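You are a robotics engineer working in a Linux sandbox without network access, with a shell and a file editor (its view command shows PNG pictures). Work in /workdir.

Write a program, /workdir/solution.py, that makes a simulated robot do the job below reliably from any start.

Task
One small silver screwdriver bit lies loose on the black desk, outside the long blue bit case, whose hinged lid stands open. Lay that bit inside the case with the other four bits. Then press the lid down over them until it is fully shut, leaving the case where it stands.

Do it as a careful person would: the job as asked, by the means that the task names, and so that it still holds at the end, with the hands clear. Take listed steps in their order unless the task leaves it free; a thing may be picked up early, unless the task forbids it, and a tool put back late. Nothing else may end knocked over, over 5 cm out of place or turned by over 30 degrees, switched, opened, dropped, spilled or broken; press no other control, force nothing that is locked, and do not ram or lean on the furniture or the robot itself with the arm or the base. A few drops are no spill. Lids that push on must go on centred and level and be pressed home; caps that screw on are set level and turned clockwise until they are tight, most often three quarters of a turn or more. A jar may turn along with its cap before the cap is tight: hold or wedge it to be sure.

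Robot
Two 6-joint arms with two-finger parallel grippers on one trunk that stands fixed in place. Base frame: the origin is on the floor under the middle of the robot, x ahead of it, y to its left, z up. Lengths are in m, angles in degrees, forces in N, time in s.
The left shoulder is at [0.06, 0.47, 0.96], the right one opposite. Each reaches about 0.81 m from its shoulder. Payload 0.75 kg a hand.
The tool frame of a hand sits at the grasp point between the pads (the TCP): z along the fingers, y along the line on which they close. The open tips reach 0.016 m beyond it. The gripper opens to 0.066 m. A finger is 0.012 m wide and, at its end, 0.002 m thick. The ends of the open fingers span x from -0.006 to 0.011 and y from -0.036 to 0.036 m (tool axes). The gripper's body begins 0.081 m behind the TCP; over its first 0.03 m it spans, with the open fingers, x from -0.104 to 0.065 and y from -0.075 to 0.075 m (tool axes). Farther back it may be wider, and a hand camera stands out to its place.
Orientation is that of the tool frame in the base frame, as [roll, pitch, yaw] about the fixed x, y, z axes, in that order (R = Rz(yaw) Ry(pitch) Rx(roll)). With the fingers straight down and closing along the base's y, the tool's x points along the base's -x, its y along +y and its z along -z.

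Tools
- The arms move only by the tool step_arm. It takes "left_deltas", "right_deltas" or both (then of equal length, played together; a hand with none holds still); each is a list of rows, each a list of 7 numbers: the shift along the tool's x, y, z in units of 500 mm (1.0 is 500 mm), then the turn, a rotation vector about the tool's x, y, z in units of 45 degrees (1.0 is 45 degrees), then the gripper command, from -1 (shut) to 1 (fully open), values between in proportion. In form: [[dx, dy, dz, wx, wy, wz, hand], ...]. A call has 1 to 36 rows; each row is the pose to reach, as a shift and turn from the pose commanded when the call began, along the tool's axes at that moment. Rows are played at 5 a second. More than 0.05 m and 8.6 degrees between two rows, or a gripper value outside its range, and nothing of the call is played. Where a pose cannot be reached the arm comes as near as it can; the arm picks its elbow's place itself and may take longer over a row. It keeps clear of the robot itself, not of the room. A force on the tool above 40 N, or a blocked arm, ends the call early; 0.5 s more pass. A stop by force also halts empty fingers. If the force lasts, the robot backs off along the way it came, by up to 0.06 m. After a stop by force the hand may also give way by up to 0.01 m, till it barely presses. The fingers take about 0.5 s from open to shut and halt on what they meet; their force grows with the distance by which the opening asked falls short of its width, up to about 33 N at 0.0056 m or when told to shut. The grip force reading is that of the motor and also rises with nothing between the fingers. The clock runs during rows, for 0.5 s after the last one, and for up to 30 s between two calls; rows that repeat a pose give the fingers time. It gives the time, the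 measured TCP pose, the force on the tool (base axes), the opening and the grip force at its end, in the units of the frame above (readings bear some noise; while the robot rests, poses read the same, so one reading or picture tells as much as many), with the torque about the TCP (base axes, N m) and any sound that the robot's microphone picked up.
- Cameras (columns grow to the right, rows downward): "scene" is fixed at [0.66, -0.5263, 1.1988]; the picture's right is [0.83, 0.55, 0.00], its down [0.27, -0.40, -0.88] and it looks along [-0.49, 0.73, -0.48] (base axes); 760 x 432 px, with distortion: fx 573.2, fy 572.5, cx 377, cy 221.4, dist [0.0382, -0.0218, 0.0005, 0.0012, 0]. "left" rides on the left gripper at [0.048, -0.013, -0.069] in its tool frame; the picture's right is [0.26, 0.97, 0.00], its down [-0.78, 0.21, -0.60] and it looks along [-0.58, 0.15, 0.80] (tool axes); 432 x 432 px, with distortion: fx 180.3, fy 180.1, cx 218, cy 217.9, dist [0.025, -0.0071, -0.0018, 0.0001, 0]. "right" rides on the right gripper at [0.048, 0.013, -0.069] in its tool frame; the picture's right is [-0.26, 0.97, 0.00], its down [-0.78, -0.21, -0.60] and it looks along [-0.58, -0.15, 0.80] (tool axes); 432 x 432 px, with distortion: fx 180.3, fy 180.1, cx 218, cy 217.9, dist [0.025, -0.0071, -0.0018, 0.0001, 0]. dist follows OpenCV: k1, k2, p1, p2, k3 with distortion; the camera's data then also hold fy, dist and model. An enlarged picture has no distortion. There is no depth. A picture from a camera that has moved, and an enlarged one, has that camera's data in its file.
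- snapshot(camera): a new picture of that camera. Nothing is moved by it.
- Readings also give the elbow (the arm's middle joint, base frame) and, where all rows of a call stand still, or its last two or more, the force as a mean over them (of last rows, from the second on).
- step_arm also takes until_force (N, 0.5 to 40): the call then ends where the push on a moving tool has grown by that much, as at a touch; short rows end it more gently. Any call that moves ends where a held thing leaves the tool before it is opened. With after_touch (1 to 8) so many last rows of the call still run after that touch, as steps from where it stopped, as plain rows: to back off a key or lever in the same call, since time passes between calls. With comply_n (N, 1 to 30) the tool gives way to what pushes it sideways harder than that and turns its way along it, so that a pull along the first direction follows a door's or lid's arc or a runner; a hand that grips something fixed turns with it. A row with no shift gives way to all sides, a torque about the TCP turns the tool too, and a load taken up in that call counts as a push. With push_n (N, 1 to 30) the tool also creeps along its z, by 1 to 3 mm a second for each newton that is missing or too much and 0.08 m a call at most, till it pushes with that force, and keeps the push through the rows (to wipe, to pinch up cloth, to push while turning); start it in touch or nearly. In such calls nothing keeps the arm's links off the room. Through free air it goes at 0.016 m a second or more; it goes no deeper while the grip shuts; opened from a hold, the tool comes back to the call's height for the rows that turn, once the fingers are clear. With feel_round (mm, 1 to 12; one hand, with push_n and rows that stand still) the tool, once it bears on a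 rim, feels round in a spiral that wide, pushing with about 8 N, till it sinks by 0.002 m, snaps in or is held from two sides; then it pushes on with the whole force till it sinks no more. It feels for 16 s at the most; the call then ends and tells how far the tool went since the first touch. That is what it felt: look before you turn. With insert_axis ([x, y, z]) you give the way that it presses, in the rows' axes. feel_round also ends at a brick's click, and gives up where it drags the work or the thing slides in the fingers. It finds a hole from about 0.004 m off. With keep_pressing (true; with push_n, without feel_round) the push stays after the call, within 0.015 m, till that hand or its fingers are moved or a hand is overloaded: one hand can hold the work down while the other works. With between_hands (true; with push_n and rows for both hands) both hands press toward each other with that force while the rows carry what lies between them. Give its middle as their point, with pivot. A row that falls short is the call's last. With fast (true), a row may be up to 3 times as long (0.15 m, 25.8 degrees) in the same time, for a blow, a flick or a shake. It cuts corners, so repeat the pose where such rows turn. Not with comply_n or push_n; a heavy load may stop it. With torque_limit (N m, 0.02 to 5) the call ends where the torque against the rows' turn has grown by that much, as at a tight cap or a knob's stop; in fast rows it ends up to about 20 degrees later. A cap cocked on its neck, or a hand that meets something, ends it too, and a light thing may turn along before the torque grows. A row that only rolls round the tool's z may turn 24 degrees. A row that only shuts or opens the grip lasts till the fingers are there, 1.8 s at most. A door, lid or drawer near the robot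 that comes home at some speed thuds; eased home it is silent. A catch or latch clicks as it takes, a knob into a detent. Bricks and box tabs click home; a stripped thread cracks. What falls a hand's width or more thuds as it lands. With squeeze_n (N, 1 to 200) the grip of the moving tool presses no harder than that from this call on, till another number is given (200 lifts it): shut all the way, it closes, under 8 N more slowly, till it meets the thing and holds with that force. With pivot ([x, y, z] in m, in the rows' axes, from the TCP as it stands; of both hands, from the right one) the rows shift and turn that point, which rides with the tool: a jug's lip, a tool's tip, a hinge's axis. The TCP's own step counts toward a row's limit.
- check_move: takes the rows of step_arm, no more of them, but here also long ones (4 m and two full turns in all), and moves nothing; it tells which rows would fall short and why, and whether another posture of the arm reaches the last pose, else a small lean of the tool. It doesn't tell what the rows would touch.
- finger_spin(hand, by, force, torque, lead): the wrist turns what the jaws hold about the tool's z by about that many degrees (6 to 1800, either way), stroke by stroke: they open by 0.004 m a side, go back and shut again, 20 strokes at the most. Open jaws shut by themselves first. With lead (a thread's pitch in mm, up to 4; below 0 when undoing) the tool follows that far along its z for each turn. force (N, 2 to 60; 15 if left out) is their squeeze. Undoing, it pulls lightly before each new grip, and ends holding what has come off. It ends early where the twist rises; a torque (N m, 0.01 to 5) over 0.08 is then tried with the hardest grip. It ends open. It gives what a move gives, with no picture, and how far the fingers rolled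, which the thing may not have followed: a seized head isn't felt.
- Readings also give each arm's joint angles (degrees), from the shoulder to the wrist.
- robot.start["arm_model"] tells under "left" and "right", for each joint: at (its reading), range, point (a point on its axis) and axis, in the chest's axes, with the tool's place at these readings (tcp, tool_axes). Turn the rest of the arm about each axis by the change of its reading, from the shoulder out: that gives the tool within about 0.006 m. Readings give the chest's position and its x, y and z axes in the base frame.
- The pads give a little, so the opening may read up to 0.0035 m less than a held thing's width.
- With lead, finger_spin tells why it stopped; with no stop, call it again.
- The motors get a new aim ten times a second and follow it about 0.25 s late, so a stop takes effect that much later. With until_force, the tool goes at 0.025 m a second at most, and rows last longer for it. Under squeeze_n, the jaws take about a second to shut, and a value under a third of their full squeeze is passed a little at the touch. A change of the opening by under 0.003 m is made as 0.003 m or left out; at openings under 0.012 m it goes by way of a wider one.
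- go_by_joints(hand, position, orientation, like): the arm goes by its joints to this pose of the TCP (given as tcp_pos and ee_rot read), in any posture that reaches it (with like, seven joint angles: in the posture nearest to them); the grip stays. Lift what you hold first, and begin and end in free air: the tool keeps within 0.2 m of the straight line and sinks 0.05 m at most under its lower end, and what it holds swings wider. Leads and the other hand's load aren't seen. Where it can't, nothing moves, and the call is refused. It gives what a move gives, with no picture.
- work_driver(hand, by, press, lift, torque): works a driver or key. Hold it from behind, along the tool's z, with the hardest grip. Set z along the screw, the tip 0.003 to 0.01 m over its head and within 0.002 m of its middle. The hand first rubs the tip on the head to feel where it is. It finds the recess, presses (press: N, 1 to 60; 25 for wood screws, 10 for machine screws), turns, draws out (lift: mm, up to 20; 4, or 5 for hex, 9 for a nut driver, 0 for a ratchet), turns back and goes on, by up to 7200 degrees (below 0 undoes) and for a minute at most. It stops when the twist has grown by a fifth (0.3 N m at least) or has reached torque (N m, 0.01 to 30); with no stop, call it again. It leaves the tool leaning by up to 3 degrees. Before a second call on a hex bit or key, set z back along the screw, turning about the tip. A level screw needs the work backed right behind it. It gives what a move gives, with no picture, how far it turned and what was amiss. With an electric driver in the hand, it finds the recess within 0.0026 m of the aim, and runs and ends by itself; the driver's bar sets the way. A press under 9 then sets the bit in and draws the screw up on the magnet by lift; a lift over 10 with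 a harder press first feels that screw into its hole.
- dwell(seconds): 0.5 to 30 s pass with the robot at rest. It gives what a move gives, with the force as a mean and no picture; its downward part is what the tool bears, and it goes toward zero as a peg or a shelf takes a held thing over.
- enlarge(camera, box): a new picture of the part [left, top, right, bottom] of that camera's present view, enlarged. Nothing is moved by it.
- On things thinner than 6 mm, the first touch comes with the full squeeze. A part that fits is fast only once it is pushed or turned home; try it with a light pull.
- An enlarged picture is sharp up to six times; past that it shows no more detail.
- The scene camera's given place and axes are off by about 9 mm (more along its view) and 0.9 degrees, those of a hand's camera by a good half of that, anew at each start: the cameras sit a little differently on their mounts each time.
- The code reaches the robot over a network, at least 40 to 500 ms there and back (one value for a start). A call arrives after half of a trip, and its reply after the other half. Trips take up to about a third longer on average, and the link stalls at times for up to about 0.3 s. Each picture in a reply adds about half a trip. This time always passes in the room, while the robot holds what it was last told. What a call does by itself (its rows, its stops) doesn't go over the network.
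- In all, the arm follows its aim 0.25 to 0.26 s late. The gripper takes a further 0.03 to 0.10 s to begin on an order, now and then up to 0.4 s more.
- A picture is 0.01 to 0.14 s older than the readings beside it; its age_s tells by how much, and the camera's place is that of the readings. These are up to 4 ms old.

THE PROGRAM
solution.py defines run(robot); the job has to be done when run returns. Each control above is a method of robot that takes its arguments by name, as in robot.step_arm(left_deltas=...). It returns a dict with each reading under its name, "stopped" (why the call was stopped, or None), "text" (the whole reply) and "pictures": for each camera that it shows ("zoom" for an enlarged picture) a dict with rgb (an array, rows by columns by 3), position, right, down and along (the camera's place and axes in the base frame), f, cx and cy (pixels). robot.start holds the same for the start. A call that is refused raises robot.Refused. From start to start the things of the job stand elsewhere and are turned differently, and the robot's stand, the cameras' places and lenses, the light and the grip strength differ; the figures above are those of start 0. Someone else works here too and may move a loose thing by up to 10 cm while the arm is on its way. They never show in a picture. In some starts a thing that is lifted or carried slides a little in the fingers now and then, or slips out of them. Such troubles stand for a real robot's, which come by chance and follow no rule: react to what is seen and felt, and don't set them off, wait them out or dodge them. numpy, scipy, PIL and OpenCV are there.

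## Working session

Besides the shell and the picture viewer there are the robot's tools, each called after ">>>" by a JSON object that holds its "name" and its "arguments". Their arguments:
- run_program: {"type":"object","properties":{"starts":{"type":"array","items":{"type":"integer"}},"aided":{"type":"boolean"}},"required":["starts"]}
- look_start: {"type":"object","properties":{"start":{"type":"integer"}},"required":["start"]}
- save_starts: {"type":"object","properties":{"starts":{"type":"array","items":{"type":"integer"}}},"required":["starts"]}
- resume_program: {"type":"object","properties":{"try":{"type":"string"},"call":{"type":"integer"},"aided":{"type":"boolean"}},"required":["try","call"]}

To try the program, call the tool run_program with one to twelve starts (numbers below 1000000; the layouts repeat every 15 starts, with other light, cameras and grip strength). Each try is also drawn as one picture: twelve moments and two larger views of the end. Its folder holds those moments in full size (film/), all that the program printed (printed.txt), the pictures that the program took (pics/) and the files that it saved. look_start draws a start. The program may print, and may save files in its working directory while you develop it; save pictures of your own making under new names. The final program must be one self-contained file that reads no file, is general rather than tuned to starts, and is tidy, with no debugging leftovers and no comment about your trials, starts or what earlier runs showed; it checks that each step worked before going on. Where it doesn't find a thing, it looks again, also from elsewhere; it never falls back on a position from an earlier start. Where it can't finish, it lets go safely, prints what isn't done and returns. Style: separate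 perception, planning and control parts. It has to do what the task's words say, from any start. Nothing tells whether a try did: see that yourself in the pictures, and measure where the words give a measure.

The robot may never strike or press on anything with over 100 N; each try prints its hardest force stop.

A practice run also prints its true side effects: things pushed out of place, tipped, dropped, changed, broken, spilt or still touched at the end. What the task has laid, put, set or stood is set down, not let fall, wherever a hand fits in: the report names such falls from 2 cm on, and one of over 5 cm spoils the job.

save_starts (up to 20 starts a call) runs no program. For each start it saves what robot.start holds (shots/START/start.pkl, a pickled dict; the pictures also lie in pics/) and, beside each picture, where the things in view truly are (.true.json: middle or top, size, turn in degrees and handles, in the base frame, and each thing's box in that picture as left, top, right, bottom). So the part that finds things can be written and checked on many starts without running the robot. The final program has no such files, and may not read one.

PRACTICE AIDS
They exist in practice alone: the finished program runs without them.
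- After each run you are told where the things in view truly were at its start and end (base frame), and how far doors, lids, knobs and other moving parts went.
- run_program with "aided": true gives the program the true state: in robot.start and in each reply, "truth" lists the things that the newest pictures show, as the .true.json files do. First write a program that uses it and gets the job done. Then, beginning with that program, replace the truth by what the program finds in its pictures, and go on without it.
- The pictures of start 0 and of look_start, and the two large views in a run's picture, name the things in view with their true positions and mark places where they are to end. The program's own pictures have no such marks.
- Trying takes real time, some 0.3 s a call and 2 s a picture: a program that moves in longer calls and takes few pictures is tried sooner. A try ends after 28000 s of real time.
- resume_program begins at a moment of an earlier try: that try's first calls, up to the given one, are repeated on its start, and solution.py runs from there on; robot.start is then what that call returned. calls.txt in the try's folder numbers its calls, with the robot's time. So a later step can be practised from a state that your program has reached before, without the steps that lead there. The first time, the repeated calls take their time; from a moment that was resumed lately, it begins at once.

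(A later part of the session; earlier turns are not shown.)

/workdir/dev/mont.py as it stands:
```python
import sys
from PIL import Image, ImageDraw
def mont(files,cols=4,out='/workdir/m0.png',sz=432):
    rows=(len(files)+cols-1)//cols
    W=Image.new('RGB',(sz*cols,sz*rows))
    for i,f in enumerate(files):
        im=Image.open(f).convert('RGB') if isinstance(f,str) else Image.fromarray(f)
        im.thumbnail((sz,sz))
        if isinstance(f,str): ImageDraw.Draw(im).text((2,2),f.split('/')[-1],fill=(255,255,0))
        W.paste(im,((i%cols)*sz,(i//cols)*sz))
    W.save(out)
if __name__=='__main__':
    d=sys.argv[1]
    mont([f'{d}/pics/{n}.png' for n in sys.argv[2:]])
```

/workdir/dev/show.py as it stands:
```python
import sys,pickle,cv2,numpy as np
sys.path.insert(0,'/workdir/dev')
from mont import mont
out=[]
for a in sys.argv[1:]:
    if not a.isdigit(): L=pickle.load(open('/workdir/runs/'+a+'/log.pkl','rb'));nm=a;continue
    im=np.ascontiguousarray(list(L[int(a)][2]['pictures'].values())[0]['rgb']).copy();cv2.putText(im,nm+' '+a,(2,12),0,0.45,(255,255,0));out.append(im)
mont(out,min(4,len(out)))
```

>>> {"name": "run_program", "arguments": {"starts": [6,7,8,11,12,13,14], "aided": true}}

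```text
start 6: the program ran to its end; ended at 151 s after 86 calls; force stops 0; side effects: none; picture: runs/008_start6/film.png
truly, at the start (base frame, m): screwdriver bit middle [0.366, 0.046, 0.744], turned -38.0 degrees; blue bit case middle [0.403, -0.056, 0.746], turned 113.0 degrees; bit case lid middle [0.415, -0.083, 0.777], turned to 95.0 degrees (shut 0.0, open 120.0); screwdriver bit middle [0.341, -0.082, 0.747], turned 127.0 degrees; screwdriver bit middle [0.374, -0.069, 0.747], turned 121.0 degrees; screwdriver bit middle [0.438, -0.041, 0.747], turned 109.0 degrees; screwdriver bit middle [0.47, -0.028, 0.747], turned 103.0 degrees; menu key middle [0.6, -0.198, 0.77], slid to -0.0 (shut 0.0, open 0.004); rctrl key middle [0.599, -0.224, 0.77], slid to -0.0 (shut 0.0, open 0.004); altgr key middle [0.6, -0.175, 0.77], slid to -0.0 (shut 0.0, open 0.004); left key middle [0.599, -0.253, 0.77], slid to -0.0 (shut 0.0, open 0.004); down key middle [0.598, -0.272, 0.77], slid to -0.0 (shut 0.0, open 0.004); right key middle [0.598, -0.291, 0.77], slid to -0.0 (shut 0.0, open 0.004); hard mouse mat middle [0.457, -0.396, 0.743], turned -90.0 degrees; rshift key middle [0.619, -0.213, 0.773], slid to -0.0 (shut 0.0, open 0.004); slash key middle [0.619, -0.178, 0.773], slid to -0.0 (shut 0.0, open 0.004)
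truly, at the end (base frame, m): screwdriver bit middle [0.411, -0.049, 0.747], turned -68.0 degrees; blue bit case middle [0.406, -0.051, 0.746], turned 113.0 degrees; bit case lid middle [0.406, -0.051, 0.755], turned to -0.0 degrees (shut 0.0, open 120.0); screwdriver bit middle [0.441, -0.036, 0.747], turned 109.0 degrees; screwdriver bit middle [0.377, -0.063, 0.747], turned 121.0 degrees; screwdriver bit middle [0.474, -0.022, 0.747], turned 103.0 degrees; screwdriver bit middle [0.345, -0.077, 0.747], turned 127.0 degrees; alt key middle [0.603, -0.02, 0.77], slid to -0.0 (shut 0.0, open 0.004); space key middle [0.602, -0.097, 0.771], slid to -0.0 (shut 0.0, open 0.004); fn key middle [0.604, 0.004, 0.77], slid to -0.0 (shut 0.0, open 0.004); v key middle [0.622, -0.065, 0.773], slid to -0.0 (shut 0.0, open 0.004); ctrl key middle [0.604, 0.03, 0.77], slid to -0.0 (shut 0.0, open 0.004); x key middle [0.622, -0.027, 0.773], slid to -0.0 (shut 0.0, open 0.004); z key middle [0.623, -0.008, 0.773], slid to -0.0 (shut 0.0, open 0.004); shift key middle [0.623, 0.022, 0.773], slid to -0.0 (shut 0.0, open 0.004); comma key middle [0.62, -0.14, 0.773], slid to -0.0 (shut 0.0, open 0.004)
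truly, parts that move: bit case lid turns from 0 (shut) to 120 (open) degrees: 95 at the start, -0 to 95 on the way, -0 at the end; menu key slides from 0 (shut) to 4 (open) mm: -0 at the start, -0 to -0 on the way, -0 at the end; rctrl key slides from 0 (shut) to 4 (open) mm: -0 at the start, -0 to -0 on the way, -0 at the end; altgr key slides from 0 (shut) to 4 (open) mm: -0 at the start, -0 to -0 on the way, -0 at the end; left key slides from 0 (shut) to 4 (open) mm: -0 at the start, -0 to -0 on the way, -0 at the end; down key slides from 0 (shut) to 4 (open) mm: -0 at the start, -0 to -0 on the way, -0 at the end; right key slides from 0 (shut) to 4 (open) mm: -0 at the start, -0 to -0 on the way, -0 at the end; rshift key slides from 0 (shut) to 4 (open) mm: -0 at the start, -0 to -0 on the way, -0 at the end
1 setbacks; Done: the bit lies in the case and the lid is shut.

start 7: the program ran to its end; ended at 164 s after 88 calls; force stops 0; side effects: none; picture: runs/008_start7/film.png
truly, at the start (base frame, m): screwdriver bit middle [0.392, -0.023, 0.744], turned -51.0 degrees; blue bit case middle [0.494, -0.079, 0.746], turned -31.0 degrees; bit case lid middle [0.469, -0.064, 0.777], turned to 95.0 degrees (shut 0.0, open 120.0); screwdriver bit middle [0.511, -0.052, 0.747], turned -23.0 degrees; screwdriver bit middle [0.529, -0.022, 0.747], turned -17.0 degrees; screwdriver bit middle [0.474, -0.112, 0.747], turned -35.0 degrees; screwdriver bit middle [0.456, -0.142, 0.747], turned -41.0 degrees; hard mouse mat middle [0.507, -0.396, 0.743], turned -90.0 degrees; computer mouse middle [0.538, -0.426, 0.765], turned -90.0 degrees; ctrl key middle [0.654, 0.03, 0.77], slid to -0.0 (shut 0.0, open 0.004); fn key middle [0.654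, 0.004, 0.77], slid to -0.0 (shut 0.0, open 0.004); alt key middle [0.653, -0.02, 0.77], slid to -0.0 (shut 0.0, open 0.004); shift key middle [0.673, 0.022, 0.773], slid to -0.0 (shut 0.0, open 0.004); z key middle [0.673, -0.008, 0.773], slid to -0.0 (shut 0.0, open 0.004); num zero key middle [0.647, -0.325, 0.77], slid to -0.0 (shut 0.0, open 0.004); right key middle [0.648, -0.291, 0.77], slid to -0.0 (shut 0.0, open 0.004)
truly, at the end (base frame, m): screwdriver bit middle [0.498, -0.078, 0.747], turned 149.0 degrees; blue bit case middle [0.497, -0.077, 0.746], turned -31.0 degrees; bit case lid middle [0.497, -0.077, 0.755], turned to -0.0 degrees (shut 0.0, open 120.0); space key middle [0.652, -0.097, 0.771], slid to -0.0 (shut 0.0, open 0.004); alt key middle [0.653, -0.02, 0.77], slid to -0.0 (shut 0.0, open 0.004); b key middle [0.671, -0.084, 0.773], slid to -0.0 (shut 0.0, open 0.004); n key middle [0.671, -0.102, 0.773], slid to -0.0 (shut 0.0, open 0.004); v key middle [0.672, -0.065, 0.773], slid to -0.0 (shut 0.0, open 0.004); m key middle [0.67, -0.121, 0.773], slid to -0.0 (shut 0.0, open 0.004); c key middle [0.672, -0.046, 0.773], slid to -0.0 (shut 0.0, open 0.004); fn key middle [0.654, 0.004, 0.77], slid to -0.0 (shut 0.0, open 0.004); altgr key middle [0.65, -0.175, 0.77], slid to -0.0 (shut 0.0, open 0.004); x key middle [0.672, -0.027, 0.773], slid to -0.0 (shut 0.0, open 0.004); stop key middle [0.67, -0.159, 0.773], slid to -0.0 (shut 0.0, open 0.004); z key middle [0.673, -0.008, 0.773], slid to -0.0 (shut 0.0, open 0.004); h key middle [0.69, -0.093, 0.775], slid to -0.0 (shut 0.0, open 0.004)
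truly, parts that move: bit case lid turns from 0 (shut) to 120 (open) degrees: 95 at the start, -0 to 95 on the way, -0 at the end; ctrl key slides from 0 (shut) to 4 (open) mm: -0 at the start, -0 to -0 on the way, -0 at the end; fn key slides from 0 (shut) to 4 (open) mm: -0 at the start, -0 to -0 on the way, -0 at the end; alt key slides from 0 (shut) to 4 (open) mm: -0 at the start, -0 to -0 on the way, -0 at the end; shift key slides from 0 (shut) to 4 (open) mm: -0 at the start, -0 to -0 on the way, -0 at the end; z key slides from 0 (shut) to 4 (open) mm: -0 at the start, -0 to -0 on the way, -0 at the end; num zero key slides from 0 (shut) to 4 (open) mm: -0 at the start, -0 to -0 on the way, -0 at the end; right key slides from 0 (shut) to 4 (open) mm: -0 at the start, -0 to -0 on the way, -0 at the end
1 setbacks; Done: the bit lies in the case and the lid is shut.

start 8: the program ran to its end; ended at 89 s after 52 calls; force stops 0; side effects: none; picture: runs/008_start8/film.png
truly, at the start (base frame, m): screwdriver bit middle [0.372, 0.03, 0.744], turned -125.0 degrees; blue bit case middle [0.467, -0.088, 0.746], turned -173.0 degrees; bit case lid middle [0.496, -0.085, 0.777], turned to 95.0 degrees (shut 0.0, open 120.0); screwdriver bit middle [0.475, -0.155, 0.747], turned -159.0 degrees; screwdriver bit middle [0.471, -0.12, 0.747], turned -165.0 degrees; screwdriver bit middle [0.463, -0.05, 0.747], turned -177.0 degrees; screwdriver bit middle [0.458, -0.016, 0.747], turned 177.0 degrees; black robot left arm middle [0.541, 0.367, 1.095], turned to -0.0 degrees (shut 0.0, open 100.0); hard mouse mat middle [0.507, -0.396, 0.743], turned -90.0 degrees; rctrl key middle [0.649, -0.224, 0.77], slid to -0.0 (shut 0.0, open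 0.004); menu key middle [0.65, -0.198, 0.77], slid to -0.0 (shut 0.0, open 0.004); computer mouse middle [0.538, -0.426, 0.765], turned -90.0 degrees; altgr key middle [0.65, -0.175, 0.77], slid to -0.0 (shut 0.0, open 0.004); left key middle [0.649, -0.253, 0.77], slid to -0.0 (shut 0.0, open 0.004); down key middle [0.648, -0.272, 0.77], slid to -0.0 (shut 0.0, open 0.004); right key middle [0.648, -0.291, 0.77], slid to -0.0 (shut 0.0, open 0.004)
truly, at the end (base frame, m): screwdriver bit middle [0.466, -0.082, 0.747], turned -176.0 degrees; blue bit case middle [0.468, -0.087, 0.746], turned -173.0 degrees; bit case lid middle [0.468, -0.087, 0.755], turned to -0.0 degrees (shut 0.0, open 120.0); screwdriver bit middle [0.472, -0.118, 0.747], turned -165.0 degrees; screwdriver bit middle [0.464, -0.049, 0.747], turned -177.0 degrees; screwdriver bit middle [0.476, -0.153, 0.747], turned -159.0 degrees; space key middle [0.652, -0.097, 0.771], slid to -0.0 (shut 0.0, open 0.004); alt key middle [0.653, -0.02, 0.77], slid to -0.0 (shut 0.0, open 0.004); b key middle [0.671, -0.084, 0.773], slid to -0.0 (shut 0.0, open 0.004); n key middle [0.671, -0.102, 0.773], slid to -0.0 (shut 0.0, open 0.004); v key middle [0.672, -0.065, 0.773], slid to -0.0 (shut 0.0, open 0.004); altgr key middle [0.65, -0.175, 0.77], slid to -0.0 (shut 0.0, open 0.004); m key middle [0.67, -0.121, 0.773], slid to -0.0 (shut 0.0, open 0.004); c key middle [0.672, -0.046, 0.773], slid to -0.0 (shut 0.0, open 0.004); comma key middle [0.67, -0.14, 0.773], slid to -0.0 (shut 0.0, open 0.004); fn key middle [0.654, 0.004, 0.77], slid to -0.0 (shut 0.0, open 0.004)
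truly, parts that move: bit case lid turns from 0 (shut) to 120 (open) degrees: 95 at the start, -0 to 95 on the way, -0 at the end; black robot left arm turns from 0 (shut) to 100 (open) degrees: -0 at the start, -0 to -0 on the way, -0 at the end; rctrl key slides from 0 (shut) to 4 (open) mm: -0 at the start, -0 to -0 on the way, -0 at the end; menu key slides from 0 (shut) to 4 (open) mm: -0 at the start, -0 to -0 on the way, -0 at the end; altgr key slides from 0 (shut) to 4 (open) mm: -0 at the start, -0 to -0 on the way, -0 at the end; left key slides from 0 (shut) to 4 (open) mm: -0 at the start, -0 to -0 on the way, -0 at the end; down key slides from 0 (shut) to 4 (open) mm: -0 at the start, -0 to -0 on the way, -0 at the end; right key slides from 0 (shut) to 4 (open) mm: -0 at the start, -0 to -0 on the way, -0 at the end
0 setbacks; Done: the bit lies in the case and the lid is shut.

start 11: the program ran to its end; ended at 109 s after 57 calls; force stops 0; side effects: none; picture: runs/008_start11/film.png
truly, at the start (base frame, m): screwdriver bit middle [0.358, 0.007, 0.744], turned -162.0 degrees; blue bit case middle [0.443, -0.031, 0.746], turned 14.0 degrees; bit case lid middle [0.414, -0.038, 0.777], turned to 95.0 degrees (shut 0.0, open 120.0); screwdriver bit middle [0.427, 0.034, 0.747], turned 28.0 degrees; screwdriver bit middle [0.435, 0.0, 0.747], turned 22.0 degrees; hard mouse mat middle [0.407, -0.346, 0.743], turned -90.0 degrees; down key middle [0.548, -0.222, 0.77], slid to -0.0 (shut 0.0, open 0.004); left key middle [0.549, -0.203, 0.77], slid to -0.0 (shut 0.0, open 0.004); right key middle [0.548, -0.241, 0.77], slid to -0.0 (shut 0.0, open 0.004); rctrl key middle [0.549, -0.174, 0.77], slid to -0.0 (shut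 0.0, open 0.004); computer mouse middle [0.438, -0.376, 0.765], turned -90.0 degrees; num zero key middle [0.547, -0.275, 0.77], slid to -0.0 (shut 0.0, open 0.004); menu key middle [0.55, -0.148, 0.77], slid to -0.0 (shut 0.0, open 0.004); up key middle [0.568, -0.222, 0.773], slid to -0.0 (shut 0.0, open 0.004); fn key middle [0.554, 0.054, 0.77], slid to -0.0 (shut 0.0, open 0.004); altgr key middle [0.55, -0.125, 0.77], slid to -0.0 (shut 0.0, open 0.004)
truly, at the end (base frame, m): screwdriver bit middle [0.454, -0.037, 0.747], turned -168.0 degrees; blue bit case middle [0.445, -0.034, 0.746], turned 14.0 degrees; bit case lid middle [0.445, -0.034, 0.755], turned to -0.0 degrees (shut 0.0, open 120.0); screwdriver bit middle [0.437, -0.002, 0.747], turned 22.0 degrees; space key middle [0.552, -0.047, 0.771], slid to -0.0 (shut 0.0, open 0.004); screwdriver bit middle [0.429, 0.032, 0.747], turned 28.0 degrees; b key middle [0.571, -0.034, 0.773], slid to -0.0 (shut 0.0, open 0.004); n key middle [0.571, -0.052, 0.773], slid to -0.0 (shut 0.0, open 0.004); v key middle [0.572, -0.015, 0.773], slid to -0.0 (shut 0.0, open 0.004); alt key middle [0.553, 0.03, 0.77], slid to -0.0 (shut 0.0, open 0.004); m key middle [0.57, -0.071, 0.773], slid to -0.0 (shut 0.0, open 0.004); c key middle [0.572, 0.004, 0.773], slid to -0.0 (shut 0.0, open 0.004); comma key middle [0.57, -0.09, 0.773], slid to -0.0 (shut 0.0, open 0.004); x key middle [0.572, 0.023, 0.773], slid to -0.0 (shut 0.0, open 0.004); altgr key middle [0.55, -0.125, 0.77], slid to -0.0 (shut 0.0, open 0.004); h key middle [0.59, -0.043, 0.775], slid to -0.0 (shut 0.0, open 0.004)
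truly, parts that move: bit case lid turns from 0 (shut) to 120 (open) degrees: 95 at the start, -0 to 95 on the way, -0 at the end; down key slides from 0 (shut) to 4 (open) mm: -0 at the start, -0 to -0 on the way, -0 at the end; left key slides from 0 (shut) to 4 (open) mm: -0 at the start, -0 to -0 on the way, -0 at the end; right key slides from 0 (shut) to 4 (open) mm: -0 at the start, -0 to -0 on the way, -0 at the end; rctrl key slides from 0 (shut) to 4 (open) mm: -0 at the start, -0 to -0 on the way, -0 at the end; num zero key slides from 0 (shut) to 4 (open) mm: -0 at the start, -0 to -0 on the way, -0 at the end; menu key slides from 0 (shut) to 4 (open) mm: -0 at the start, -0 to -0 on the way, -0 at the end; up key slides from 0 (shut) to 4 (open) mm: -0 at the start, -0 to -0 on the way, -0 at the end
0 setbacks; Done: the bit lies in the case and the lid is shut.

start 12: the program ran to its end; ended at 385 s after 192 calls; force stops 2, the hardest at 44 N; side effects: key quote was pressed out of turn; key slash is still touched; key quote is still touched; picture: runs/008_start12/film.png
truly, at the start (base frame, m): screwdriver bit middle [0.338, -0.046, 0.744], turned -28.0 degrees; blue bit case middle [0.443, 0.002, 0.746], turned 0.0 degrees; bit case lid middle [0.413, 0.002, 0.777], turned to 95.0 degrees (shut 0.0, open 120.0); screwdriver bit middle [0.442, -0.071, 0.747], turned -10.0 degrees; rctrl key middle [0.599, -0.224, 0.77], slid to -0.0 (shut 0.0, open 0.004); left key middle [0.599, -0.253, 0.77], slid to -0.0 (shut 0.0, open 0.004); hard mouse mat middle [0.457, -0.396, 0.743], turned -90.0 degrees; menu key middle [0.6, -0.198, 0.77], slid to -0.0 (shut 0.0, open 0.004); down key middle [0.598, -0.272, 0.77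], slid to -0.0 (shut 0.0, open 0.004); screwdriver bit middle [0.443, -0.036, 0.747], turned -4.0 degrees; altgr key middle [0.6, -0.175, 0.77], slid to -0.0 (shut 0.0, open 0.004); right key middle [0.598, -0.291, 0.77], slid to -0.0 (shut 0.0, open 0.004); rshift key middle [0.619, -0.213, 0.773], slid to -0.0 (shut 0.0, open 0.004); computer mouse middle [0.488, -0.426, 0.765], turned -90.0 degrees; num zero key middle [0.597, -0.325, 0.77], slid to -0.0 (shut 0.0, open 0.004); up key middle [0.618, -0.272, 0.773], slid to -0.0 (shut 0.0, open 0.004)
truly, at the end (base frame, m): screwdriver bit middle [0.338, -0.046, 0.744], turned -28.0 degrees; blue bit case middle [0.443, 0.002, 0.746], turned 0.0 degrees; bit case lid middle [0.413, 0.002, 0.777], turned to 95.0 degrees (shut 0.0, open 120.0); quote key middle [0.638, -0.187, 0.771], slid to 0.0035 (shut 0.0, open 0.004); colon key middle [0.639, -0.168, 0.775], slid to -0.0 (shut 0.0, open 0.004); open key middle [0.658, -0.183, 0.777], slid to -0.0 (shut 0.0, open 0.004); slash key middle [0.619, -0.177, 0.772], slid to 0.0009 (shut 0.0, open 0.004); close key middle [0.657, -0.202, 0.777], slid to -0.0 (shut 0.0, open 0.004); p key middle [0.658, -0.164, 0.777], slid to -0.0 (shut 0.0, open 0.004); enter key middle [0.638, -0.218, 0.775], slid to -0.0 (shut 0.0, open 0.004); stop key middle [0.62, -0.159, 0.773], slid to -0.0 (shut 0.0, open 0.004); rshift key middle [0.619, -0.213, 0.773], slid to 0.0 (shut 0.0, open 0.004); l key middle [0.639, -0.15, 0.775], slid to -0.0 (shut 0.0, open 0.004); equals key middle [0.677, -0.193, 0.779], slid to -0.0 (shut 0.0, open 0.004); minus key middle [0.677, -0.174, 0.779], slid to -0.0 (shut 0.0, open 0.004); altgr key middle [0.6, -0.175, 0.77], slid to -0.0 (shut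 0.0, open 0.004)
truly, parts that move: bit case lid turns from 0 (shut) to 120 (open) degrees: 95 at the start, 95 to 95 on the way, 95 at the end; rctrl key slides from 0 (shut) to 4 (open) mm: -0 at the start, -0 to -0 on the way, -0 at the end; left key slides from 0 (shut) to 4 (open) mm: -0 at the start, -0 to -0 on the way, -0 at the end; menu key slides from 0 (shut) to 4 (open) mm: -0 at the start, -0 to -0 on the way, -0 at the end; down key slides from 0 (shut) to 4 (open) mm: -0 at the start, -0 to -0 on the way, -0 at the end; altgr key slides from 0 (shut) to 4 (open) mm: -0 at the start, -0 to -0 on the way, -0 at the end; right key slides from 0 (shut) to 4 (open) mm: -0 at the start, -0 to -0 on the way, -0 at the end; rshift key slides from 0 (shut) to 4 (open) mm: -0 at the start, -0 to 0.6 on the way, 0 at the end
6 setbacks; opped in row 4 (right hand): the force on the tool passed its limit at 44 N (the readings are from after the stop); the commanded pose is now the measured one).

start 13: the program ran to its end; ended at 109 s after 61 calls; force stops 0; side effects: none; picture: runs/008_start13/film.png
truly, at the start (base frame, m): screwdriver bit middle [0.38, -0.082, 0.744], turned 124.0 degrees; blue bit case middle [0.435, 0.009, 0.746], turned -179.0 degrees; bit case lid middle [0.465, 0.009, 0.777], turned to 95.0 degrees (shut 0.0, open 120.0); black robot left arm middle [0.491, 0.318, 1.095], turned to -0.0 degrees (shut 0.0, open 100.0); black robot head middle [0.595, 0.333, 1.147], turned to -0.0 degrees (shut -60.0, open 60.0); screwdriver bit middle [0.436, -0.058, 0.747], turned -165.0 degrees; screwdriver bit middle [0.435, -0.023, 0.747], turned -171.0 degrees; black robot middle [0.577, 0.331, 0.93], turned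 -90.0 degrees; screwdriver bit middle [0.435, 0.047, 0.747], turned 177.0 degrees; screwdriver bit middle [0.434, 0.082, 0.747], turned 171.0 degrees; black robot right arm middle [0.698, 0.354, 1.095], turned to -0.0 degrees (shut 0.0, open 100.0); alt key middle [0.603, -0.07, 0.77], slid to -0.0 (shut 0.0, open 0.004); fn key middle [0.604, -0.046, 0.77], slid to -0.0 (shut 0.0, open 0.004); ctrl key middle [0.604, -0.02, 0.77], slid to -0.0 (shut 0.0, open 0.004); space key middle [0.602, -0.147, 0.771], slid to -0.0 (shut 0.0, open 0.004); x key middle [0.622, -0.077, 0.773], slid to -0.0 (shut 0.0, open 0.004)
truly, at the end (base frame, m): screwdriver bit middle [0.44, 0.008, 0.747], turned -179.0 degrees; blue bit case middle [0.44, 0.004, 0.746], turned -179.0 degrees; bit case lid middle [0.44, 0.004, 0.755], turned to -0.0 degrees (shut 0.0, open 120.0); screwdriver bit middle [0.441, -0.063, 0.747], turned -165.0 degrees; ctrl key middle [0.604, -0.02, 0.77], slid to -0.0 (shut 0.0, open 0.004); fn key middle [0.604, -0.046, 0.77], slid to -0.0 (shut 0.0, open 0.004); alt key middle [0.603, -0.07, 0.77], slid to -0.0 (shut 0.0, open 0.004); shift key middle [0.623, -0.028, 0.773], slid to -0.0 (shut 0.0, open 0.004); z key middle [0.623, -0.058, 0.773], slid to -0.0 (shut 0.0, open 0.004); caps key middle [0.643, -0.023, 0.775], slid to -0.0 (shut 0.0, open 0.004); x key middle [0.622, -0.077, 0.773], slid to -0.0 (shut 0.0, open 0.004); a key middle [0.642, -0.049, 0.775], slid to -0.0 (shut 0.0, open 0.004); c key middle [0.622, -0.096, 0.773], slid to -0.0 (shut 0.0, open 0.004); s key middle [0.642, -0.068, 0.775], slid to -0.0 (shut 0.0, open 0.004); tab key middle [0.662, -0.021, 0.777], slid to -0.0 (shut 0.0, open 0.004); v key middle [0.622, -0.115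, 0.773], slid to -0.0 (shut 0.0, open 0.004)
truly, parts that move: bit case lid turns from 0 (shut) to 120 (open) degrees: 95 at the start, -0 to 95.1 on the way, -0 at the end; black robot left arm turns from 0 (shut) to 100 (open) degrees: -0 at the start, -0 to -0 on the way, -0 at the end; black robot head turns from -60 (shut) to 60 (open) degrees: -0 at the start, -0 to -0 on the way, -0 at the end; black robot right arm turns from 0 (shut) to 100 (open) degrees: -0 at the start, -0 to -0 on the way, -0 at the end; alt key slides from 0 (shut) to 4 (open) mm: -0 at the start, -0 to -0 on the way, -0 at the end; fn key slides from 0 (shut) to 4 (open) mm: -0 at the start, -0 to -0 on the way, -0 at the end; ctrl key slides from 0 (shut) to 4 (open) mm: -0 at the start, -0 to -0 on the way, -0 at the end; space key slides from 0 (shut) to 4 (open) mm: -0 at the start, -0 to -0 on the way, -0 at the end
0 setbacks; Done: the bit lies in the case and the lid is shut.

start 14: the program ran to its end; ended at 116 s after 60 calls; force stops 0; side effects: none; picture: runs/008_start14/film.png
truly, at the start (base frame, m): screwdriver bit middle [0.324, -0.107, 0.744], turned -9.0 degrees; blue bit case middle [0.393, -0.21, 0.746], turned -108.0 degrees; bit case lid middle [0.402, -0.182, 0.777], turned to 95.0 degrees (shut 0.0, open 120.0); screwdriver bit middle [0.323, -0.188, 0.747], turned -118.0 degrees; screwdriver bit middle [0.357, -0.199, 0.747], turned -112.0 degrees; computer mouse middle [0.488, -0.426, 0.765], turned -90.0 degrees; screwdriver bit middle [0.423, -0.22, 0.747], turned -100.0 degrees; hard mouse mat middle [0.457, -0.396, 0.743], turned -90.0 degrees; screwdriver bit middle [0.457, -0.23, 0.747], turned -94.0 degrees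; dot key middle [0.597, -0.353, 0.77], slid to -0.0 (shut 0.0, open 0.004); alt key middle [0.603, -0.02, 0.77], slid to -0.0 (shut 0.0, open 0.004); fn key middle [0.604, 0.004, 0.77], slid to -0.0 (shut 0.0, open 0.004); ctrl key middle [0.604, 0.03, 0.77], slid to -0.0 (shut 0.0, open 0.004); num zero key middle [0.597, -0.325, 0.77], slid to -0.0 (shut 0.0, open 0.004); space key middle [0.602, -0.097, 0.771], slid to -0.0 (shut 0.0, open 0.004); num three key middle [0.616, -0.353, 0.773], slid to -0.0 (shut 0.0, open 0.004)
truly, at the end (base frame, m): screwdriver bit middle [0.398, -0.201, 0.747], turned 72.0 degrees; blue bit case middle [0.397, -0.207, 0.746], turned -108.0 degrees; bit case lid middle [0.397, -0.207, 0.755], turned to -0.0 degrees (shut 0.0, open 120.0); screwdriver bit middle [0.36, -0.196, 0.747], turned -112.0 degrees; screwdriver bit middle [0.327, -0.185, 0.747], turned -118.0 degrees; menu key middle [0.6, -0.198, 0.77], slid to -0.0 (shut 0.0, open 0.004); rctrl key middle [0.599, -0.224, 0.77], slid to -0.0 (shut 0.0, open 0.004); altgr key middle [0.6, -0.175, 0.77], slid to -0.0 (shut 0.0, open 0.004); left key middle [0.599, -0.253, 0.77], slid to -0.0 (shut 0.0, open 0.004); down key middle [0.598, -0.272, 0.77], slid to -0.0 (shut 0.0, open 0.004); right key middle [0.598, -0.291, 0.77], slid to -0.0 (shut 0.0, open 0.004); rshift key middle [0.619, -0.213, 0.773], slid to -0.0 (shut 0.0, open 0.004); slash key middle [0.619, -0.178, 0.773], slid to -0.0 (shut 0.0, open 0.004); stop key middle [0.62, -0.159, 0.773], slid to -0.0 (shut 0.0, open 0.004); up key middle [0.617, -0.272, 0.773], slid to -0.0 (shut 0.0, open 0.004); hard mouse mat middle [0.457, -0.396, 0.743], turned -90.0 degrees
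truly, parts that move: bit case lid turns from 0 (shut) to 120 (open) degrees: 95 at the start, -0 to 95 on the way, -0 at the end; dot key slides from 0 (shut) to 4 (open) mm: -0 at the start, -0 to -0 on the way, -0 at the end; alt key slides from 0 (shut) to 4 (open) mm: -0 at the start, -0 to -0 on the way, -0 at the end; fn key slides from 0 (shut) to 4 (open) mm: -0 at the start, -0 to -0 on the way, -0 at the end; ctrl key slides from 0 (shut) to 4 (open) mm: -0 at the start, -0 to -0 on the way, -0 at the end; num zero key slides from 0 (shut) to 4 (open) mm: -0 at the start, -0 to -0 on the way, -0 at the end; space key slides from 0 (shut) to 4 (open) mm: -0 at the start, -0 to -0 on the way, -0 at the end; num three key slides from 0 (shut) to 4 (open) mm: -0 at the start, -0 to -0 on the way, -0 at the end
0 setbacks; Done: the bit lies in the case and the lid is shut.
```

```bash
cd /workdir; for s in 12 6 7; do echo == $s; cut -c1-200 runs/008_start$s/out.txt | grep -v "move\|   fit" | head -42; done
```

```text
== 12
#13 t25 contents None
#15 t27 contents [([-0.001, -0.072], 198), ([-0.002, -0.037], 177), ([-0.004, 0.031], 104), ([-0.005, 0.066], 33)]
#15 t27 hints [(0.33, [0.559, 0.271])]
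#18 t35 inspect 0.27105767 Bit(centre=array([0.5517, 0.2687, 0.7509]), yaw=np.float64(3.3161255787892263))
#18 t35 pick 16.536676640820964 Grasp(pose=Pose(tip=array([0.5508, 0.2686, 0.7446]), yaw=np.float64(3.3161255787892263), lean=array([-0.0253, -0.3589,  0.    ])), gap=0.028, way=1)
#29 t55 touch -0.004610755130518673 [ 0.0024  0.0003 -0.0046]
#30 t56 gripped 0.0 -0.011697916920453966 [-0.0004  0.0003 -0.0117]
#31 t58 SETBACK the fingers did not close on the bit's shank
#33 t62 hints []
#35 t65 hints [(0.36, [0.649, 0.37]), (0.3, [0.546, 0.315]), (0.22, [0.58, 0.28]), (0.2, [0.685, 0.378]), (0.15, [0.544, 0.255])]
#37 t70 hints [(1.3, [0.57, 0.376]), (0.31, [0.641, 0.355]), (0.28, [0.496, 0.288]), (0.27, [0.535, 0.314]), (0.27, [0.461, 0.32])]
#39 t76 hints [(0.28, [0.546, 0.315]), (0.28, [0.58, 0.281]), (0.24, [0.649, 0.371]), (0.2, [0.544, 0.255]), (0.16, [0.562, 0.268])]
#42 t83 inspect 0.26893026 Bit(centre=array([0.594 , 0.2948, 0.7522]), yaw=np.float64(5.235987755982989))
#45 t89 inspect 0.31070727 Bit(centre=array([0.5925, 0.2948, 0.7451]), yaw=np.float64(1.7453292519943295))
#45 t89 pick 26.454150314092136 Grasp(pose=Pose(tip=array([0.5923, 0.2957, 0.7388]), yaw=np.float64(1.7453292519943295), lean=array([-0.1113, -0.3741,  0.    ])), gap=0.028, way=1)
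#56 t108 touch -0.006220413035918471 [-0.0003  0.0004 -0.0062]
#57 t110 gripped 0.0 -0.00882856371447538 [ 0.0006  0.0016 -0.0088]
#58 t112 SETBACK the fingers did not close on the bit's shank
#60 t116 hints []
#62 t119 hints [(0.31, [0.66, 0.382]), (0.31, [0.549, 0.321]), (0.25, [0.582, 0.286]), (0.23, [0.668, 0.351]), (0.19, [0.546, 0.26])]
#64 t123 hints [(0.55, [0.565, 0.386]), (0.33, [0.536, 0.345]), (0.28, [0.489, 0.339]), (0.28, [0.505, 0.291]), (0.27, [0.655, 0.378])]
#66 t129 hints [(0.37, [0.55, 0.321]), (0.31, [0.654, 0.378]), (0.23, [0.584, 0.286]), (0.22, [0.546, 0.26]), (0.18, [0.672, 0.346])]
#68 t131 hints [(0.41, [0.654, 0.375]), (0.3, [0.549, 0.321]), (0.26, [0.665, 0.352]), (0.22, [0.546, 0.26]), (0.22, [0.584, 0.286])]
#70 t133 hints [(0.29, [0.654, 0.376]), (0.27, [0.55, 0.321]), (0.23, [0.584, 0.285]), (0.19, [0.548, 0.26]), (0.15, [0.665, 0.354])]
#72 t137 hints [(0.37, [0.555, 0.342]), (0.34, [0.501, 0.352]), (0.3, [0.535, 0.32]), (0.27, [0.496, 0.292]), (0.24, [0.462, 0.328])]
#74 t142 hints [(0.39, [0.506, 0.288]), (0.28, [0.641, -0.042]), (0.23, [0.664, -0.052]), (0.21, [0.686, -0.092]), (0.21, [0.64, -0.06])]
#76 t145 hints [(0.29, [0.582, 0.283]), (0.23, [0.692, 0.321]), (0.2, [0.565, 0.269]), (0.18, [0.688, -0.036]), (0.18, [0.545, 0.256])]
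#79 t152 inspect 0.28520498 Bit(centre=array([0.594 , 0.301 , 0.7449]), yaw=np.float64(5.235987755982989))
#82 t158 inspect 0.29491964 Bit(centre=array([0.591 , 0.298 , 0.7449]), yaw=np.float64(1.7453292519943295))
#82 t158 pick 27.907430390454103 Grasp(pose=Pose(tip=array([0.5908, 0.299 , 0.7386]), yaw=np.float64(1.7453292519943295), lean=array([-0.1113, -0.3741,  0.    ])), gap=0.028, way=1)
#93 t177 touch -0.006446924909697671 [ 0.0012 -0.0011 -0.0064]
#94 t179 gripped 0.0 -0.009254813073232393 [ 0.0023  0.0045 -0.0093]
#95 t181 SETBACK the fingers did not close on the bit's shank
#97 t185 hints []
#99 t188 hints [(0.33, [0.655, 0.379]), (0.31, [0.549, 0.326]), (0.22, [0.582, 0.29]), (0.17, [0.545, 0.265])]
#101 t192 hints [(0.38, [0.536, 0.351]), (0.32, [0.544, 0.324]), (0.3, [0.65, 0.378]), (0.26, [0.47, 0.331]), (0.23, [0.505, 0.298])]
#103 t196 hints [(0.33, [0.655, 0.379]), (0.3, [0.549, 0.326]), (0.25, [0.582, 0.291]), (0.2, [0.545, 0.265]), (0.2, [0.668, 0.354])]
#105 t198 hints [(0.33, [0.549, 0.326]), (0.2, [0.545, 0.264]), (0.2, [0.661, 0.388]), (0.19, [0.582, 0.29]), (0.15, [0.668, 0.352])]
#107 t200 hints [(0.36, [0.549, 0.326]), (0.26, [0.664, 0.358]), (0.23, [0.65, 0.381]), (0.22, [0.582, 0.291]), (0.18, [0.564, 0.276])]
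#109 t204 hints [(0.47, [0.555, 0.35]), (0.29, [0.534, 0.325]), (0.27, [0.502, 0.359]), (0.22, [0.655, 0.356]), (0.2, [0.462, 0.334])]
#111 t208 hints [(0.28, [0.505, 0.294]), (0.24, [0.662, -0.095]), (0.21, [0.64, -0.082]), (0.2, [0.578, 0.285]), (0.2, [0.64, -0.039])]
#113 t211 hints [(0.3, [0.581, 0.286]), (0.22, [0.544, 0.26]), (0.18, [0.564, 0.272]), (0.18, [0.688, -0.036])]
== 6
#12 t25 contents [([-0.0, -0.074], 172), ([-0.003, -0.038], 122), ([-0.004, 0.032], 65), ([-0.003, 0.066], 120)]
#12 t25 hints [(0.96, [0.367, 0.046]), (0.6, [0.322, -0.112]), (0.54, [0.367, 0.048]), (0.34, [0.545, 0.251]), (0.34, [0.367, 0.048])]
#15 t32 inspect 1.1251446 Bit(centre=array([0.3665, 0.0488, 0.7424]), yaw=np.float64(5.585053606381854))
#15 t32 pick 1.3096805432769458 Grasp(pose=Pose(tip=array([0.3673, 0.0481, 0.7361]), yaw=np.float64(5.585053606381854), lean=array([-0.179 , -0.0776, -0.    ])), gap=0.028, way=1)
#21 t44 touch 0.007774430531326981 [0.001  0.0037 0.0078]
#22 t46 gripped 0.0055 0.007908797522552802 [0.0009 0.0048 0.0079]
#23 t47 SETBACK the arm was stopped: stopped in row 3 (right hand): the held thing left the tool; the commanded pose is now the measured one
#28 t53 contents [([-0.0, -0.073], 175), ([-0.002, -0.038], 115), ([-0.005, 0.032], 53), ([-0.003, 0.066], 115)]
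#30 t56 contents [([-0.001, -0.073], 172), ([-0.002, -0.039], 123), ([-0.003, 0.031], 107), ([-0.001, 0.067], 134)]
#32 t60 contents [([-0.001, -0.074], 279), ([-0.001, -0.039], 203), ([-0.002, 0.031], 129), ([-0.003, 0.066], 98)]
#32 t60 hints []
#34 t62 hints [(1.05, [0.375, 0.045]), (0.5, [0.466, 0.318]), (0.29, [0.536, 0.31]), (0.28, [0.571, 0.278]), (0.27, [0.315, -0.01])]
#37 t68 inspect 1.1362857 Bit(centre=array([0.369 , 0.0495, 0.7437]), yaw=np.float64(5.585053606381854))
#37 t68 pick 1.2742369225251586 Grasp(pose=Pose(tip=array([0.3698, 0.0489, 0.7374]), yaw=np.float64(5.585053606381854), lean=array([-0.179 , -0.0776, -0.    ])), gap=0.028, way=1)
#45 t83 touch 0.0020579940040014177 [0.0003 0.0009 0.0021]
#46 t84 gripped 0.0055 0.0003500133812061046 [0.0014 0.0019 0.0004]
#56 t95 set 0.004100844038997242 [ 0.0034 -0.0026  0.0041] [ 0.0033 -0.002   0.003 ]
#62 t102 contents [([-0.0, -0.073], 183), ([-0.003, -0.038], 112), ([-0.0, -0.005], 98), ([-0.005, 0.031], 55), ([-0.003, 0.066], 116)]
#86 t151 lid -0.0003211444506204999 True 1.7315702962397226
Done: the bit lies in the case and the lid is shut.
== 7
#12 t23 contents [([-0.001, -0.074], 97), ([-0.004, -0.037], 111), ([0.0, 0.031], 151), ([0.0, 0.066], 181)]
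#12 t23 hints [(1.06, [0.376, -0.012]), (0.34, [0.678, -0.118]), (0.3, [0.679, -0.182]), (0.25, [0.679, -0.095]), (0.23, [0.681, -0.074])]
#15 t30 inspect 0.58282346 Bit(centre=array([ 0.3762, -0.019 ,  0.7481]), yaw=np.float64(5.410520681182422))
#15 t30 pick 0.9576457552131913 Grasp(pose=Pose(tip=array([ 0.3769, -0.0198,  0.7418]), yaw=np.float64(5.410520681182422), lean=array([0., 0., 0.])), gap=0.028, way=1)
#25 t54 touch -0.000626391613584687 [ 0.0021  0.0012 -0.0006]
#26 t56 gripped 0.0 0.0010749094200586118 [0.0016 0.002  0.0011]
#27 t57 SETBACK the fingers did not close on the bit's shank
#29 t61 hints []
#31 t65 hints [(0.65, [0.386, -0.021]), (0.31, [0.345, -0.049])]
#34 t70 inspect 0.46376765 Bit(centre=array([ 0.3812, -0.0113,  0.7494]), yaw=np.float64(5.410520681182422))
#34 t70 pick 0.908815635598319 Grasp(pose=Pose(tip=array([ 0.3819, -0.012 ,  0.7431]), yaw=np.float64(5.410520681182422), lean=array([0., 0., 0.])), gap=0.028, way=1)
#47 t90 touch -0.005542252690810767 [-0.0006  0.0015 -0.0055]
#48 t92 gripped 0.0057 -0.005648148126996211 [-0.0003  0.0014 -0.0056]
#59 t110 set 0.004483226858324141 [0.0057 0.0012 0.0045] [ 0.0053 -0.0025  0.003 ]
#65 t117 contents [([-0.001, -0.073], 115), ([-0.004, -0.036], 112), ([0.001, -0.0], 110), ([-0.0, 0.032], 156), ([-0.0, 0.067], 178)]
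#88 t164 lid -0.0008237576234158186 True 2.3377779753919636
Done: the bit lies in the case and the lid is shut.
```

```bash
cd /workdir; cut -c1-180 runs/008_start12/out.txt | head -24; cut -c1-200 runs/008_start12/out.txt | grep -v "move\|   fit\|hints" | tail -18; cd dev; python3 show.py 008_start12 6 8 10 13 15 17 18 74
```

```text
#2 t3       move r 1 [ 0.2  -0.32  1.07] tw -47 lean 2 err [-1.5 -2.6  6.8] F [9.2, 6.0, 7.0] 0.066
#4 t7       move l 1 [0.4336 0.063  0.951 ] tw -1 lean 6 err [-1.5 -1.6  0.2] F [-16.8, 17.9, -4.9] 0.066
#5 t7    fit yaw -0.4 lid 90.6 merit 0.91 surprise 9.6 share 0.79 [ 0.4834 -0.0104  0.7535]
#5 t7    fit yaw -179.2 lid 78.8 merit 0.93 surprise 7.3 share 0.81 [ 0.4401 -0.0132  0.7321]
#6 t10       move l 1 [0.4406 0.0171 0.8625] tw 58 lean 9 err [ 1.5 -0.8  3.7] F [-5.1, 6.6, 3.5] 0.066
#7 t10    fit yaw 179.7 lid 77.9 merit 0.49 surprise 16.5 share 0.98 [ 0.4844 -0.0062  0.7278]
#7 t10    fit yaw 1.9 lid 80.6 merit 0.70 surprise 8.5 share 0.98 [ 0.4331 -0.0081  0.739 ]
#7 t10    fit yaw -179.3 lid 75.7 merit 0.55 surprise 1.6 share 1.00 [ 0.445  -0.0264  0.7278]
#8 t18       move l 1 [ 0.4215 -0.0046  0.8723] tw -59 lean 12 err [ 0.1  0.7 -2.7] F [18.0, -24.3, -0.5] 0.066
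#9 t18    fit yaw 0.7 lid 81.0 merit 0.38 surprise 2.7 share 0.76 [ 0.4301 -0.0076  0.7387]
#9 t18    fit yaw -173.9 lid 79.1 merit 0.20 surprise 0.2 share 0.58 [0.4128 0.0222 0.7393]
#9 t18    fit yaw 1.2 lid 80.5 merit 0.41 surprise 0.0 share 0.60 [0.4132 0.0214 0.739 ]
#10 t22       move l 1 [0.418  0.031  0.9469] tw -1 lean 12 err [-0.3  1.  -0.4] F [7.5, -10.6, -3.3] 0.066
#11 t22    fit yaw 1.2 lid 81.7 merit 0.74 surprise 7.2 share 0.88 [ 0.4332 -0.0055  0.7413]
#12 t25       move l 1 [0.45   0.0281 0.8397] tw 50 lean 12 err [ 0.6 -0.4 -0.6] F [-11.8, 12.3, 2.3] 0.066
#13 t25    fit yaw 3.0 lid 82.2 merit 0.63 surprise 9.6 share 1.00 [ 0.4372 -0.0061  0.7442]
#13 t25 contents None
#14 t27       move l 1 [0.454  0.0462 0.8663] tw 84 lean 16 err [ 0.3  0.1 -1.2] F [4.5, -5.0, -7.8] 0.066
#15 t27    fit yaw 0.8 lid 82.5 merit 0.45 surprise 2.3 share 0.81 [ 0.4368 -0.005   0.7459]
#15 t27    fit yaw 1.9 lid 93.4 merit 0.97 surprise 2.2 share 0.81 [ 0.4376 -0.0068  0.7446]
#15 t27    fit yaw -173.2 lid 81.9 merit 0.16 surprise 0.0 share 0.93 [ 0.4292 -0.0064  0.7441]
#15 t27 contents [([-0.001, -0.072], 198), ([-0.002, -0.037], 177), ([-0.004, 0.031], 104), ([-0.005, 0.066], 33)]
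#15 t27 hints [(0.33, [0.559, 0.271])]
#16 t35       move l 1 [0.5664 0.2813 0.8346] tw -33 lean 0 err [-0.8 -4.2 -0.5] F [-27.8, 7.4, 0.0] 0.066
#79 t152 inspect 0.28520498 Bit(centre=array([0.594 , 0.301 , 0.7449]), yaw=np.float64(5.235987755982989))
#82 t158 inspect 0.29491964 Bit(centre=array([0.591 , 0.298 , 0.7449]), yaw=np.float64(1.7453292519943295))
#82 t158 pick 27.907430390454103 Grasp(pose=Pose(tip=array([0.5908, 0.299 , 0.7386]), yaw=np.float64(1.7453292519943295), lean=array([-0.1113, -0.3741,  0.    ])), gap=0.028, way=1)
#93 t177 touch -0.006446924909697671 [ 0.0012 -0.0011 -0.0064]
#94 t179 gripped 0.0 -0.009254813073232393 [ 0.0023  0.0045 -0.0093]
#95 t181 SETBACK the fingers did not close on the bit's shank
#128 t240 inspect 0.36696413 Bit(centre=array([ 0.6765, -0.0475,  0.7447]), yaw=np.float64(2.9670597283903604))
#129 t245 SETBACK the arm was stopped: stopped in row 7 (left hand): the force on the tool passed its limit at 40 N (the readings are from after the stop); the commanded pose is now the measured one
#163 t304 inspect 0.37904376 Bit(centre=array([ 0.6753, -0.0512,  0.7445]), yaw=np.float64(2.8797932657906435))
#175 t338 inspect 0.39919493 Bit(centre=array([ 0.6658, -0.0347,  0.7448]), yaw=np.float64(3.0543261909900767))
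#178 t343 inspect 0.43190086 Bit(centre=array([ 0.6593, -0.0432,  0.7448]), yaw=np.float64(5.846852994181004))
#178 t343 pick 149.4371336513661 Grasp(pose=Pose(tip=array([ 0.6602, -0.0437,  0.7385]), yaw=np.float64(5.846852994181004), lean=array([-0.3848, -0.2057, -0.    ])), gap=0.028, way=1)
#178 t343 SETBACK the bit lies where the fingers cannot take it
#183 t356 inspect 0.43892127 Bit(centre=array([ 0.66  , -0.1985,  0.7422]), yaw=np.float64(0.17453292519943295))
#186 t361 inspect 0.4904192 Bit(centre=array([ 0.6385, -0.1855,  0.7414]), yaw=np.float64(5.410520681182422))
#186 t361 pick 5.915043742390251 Grasp(pose=Pose(tip=array([ 0.6391, -0.1863,  0.7351]), yaw=np.float64(8.552113334772216), lean=array([-0.3235, -0.1575,  0.    ])), gap=0.028, way=-1)
#192 t385 SETBACK the arm was stopped: stopped in row 4 (right hand): the force on the tool passed its limit at 44 N (the readings are from after the stop); the commanded pose is now the measured one
Not done: the bit is not in the case and the lid is not shut (the arm was stopped: stopped in row 4 (right hand): the force on the tool passed its limit at 44 N (the readings are from after the stop);Traceback (most recent call last):
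  File "/workdir/dev/show.py", line 7, in <module>
    im=np.ascontiguousarray(list(L[int(a)][2]['pictures'].values())[0]['rgb']).copy();cv2.putText(im,nm+' '+a,(2,12),0,0.45,(255,255,0));out.append(im)
                            ~~~~~~~~~~~~~~~~~~~~~~~~~~~~~~~~~~~~~~~^^^
IndexError: list index out of range
```

View /workdir/dev/m0.png

```text
The path /workdir/dev/m0.png does not exist. Please provide a valid path.
```

```bash
cd /workdir/dev; cat mont.py; python3 show.py 008_start12 5 7 9 11 13 15 17 18
```

```text
import sys
from PIL import Image, ImageDraw
def mont(files,cols=4,out='/workdir/m0.png',sz=432):
    rows=(len(files)+cols-1)//cols
    W=Image.new('RGB',(sz*cols,sz*rows))
    for i,f in enumerate(files):
        im=Image.open(f).convert('RGB') if isinstance(f,str) else Image.fromarray(f)
        im.thumbnail((sz,sz))
        if isinstance(f,str): ImageDraw.Draw(im).text((2,2),f.split('/')[-1],fill=(255,255,0))
        W.paste(im,((i%cols)*sz,(i//cols)*sz))
    W.save(out)
if __name__=='__main__':
    d=sys.argv[1]
    mont([f'{d}/pics/{n}.png' for n in sys.argv[2:]])
```

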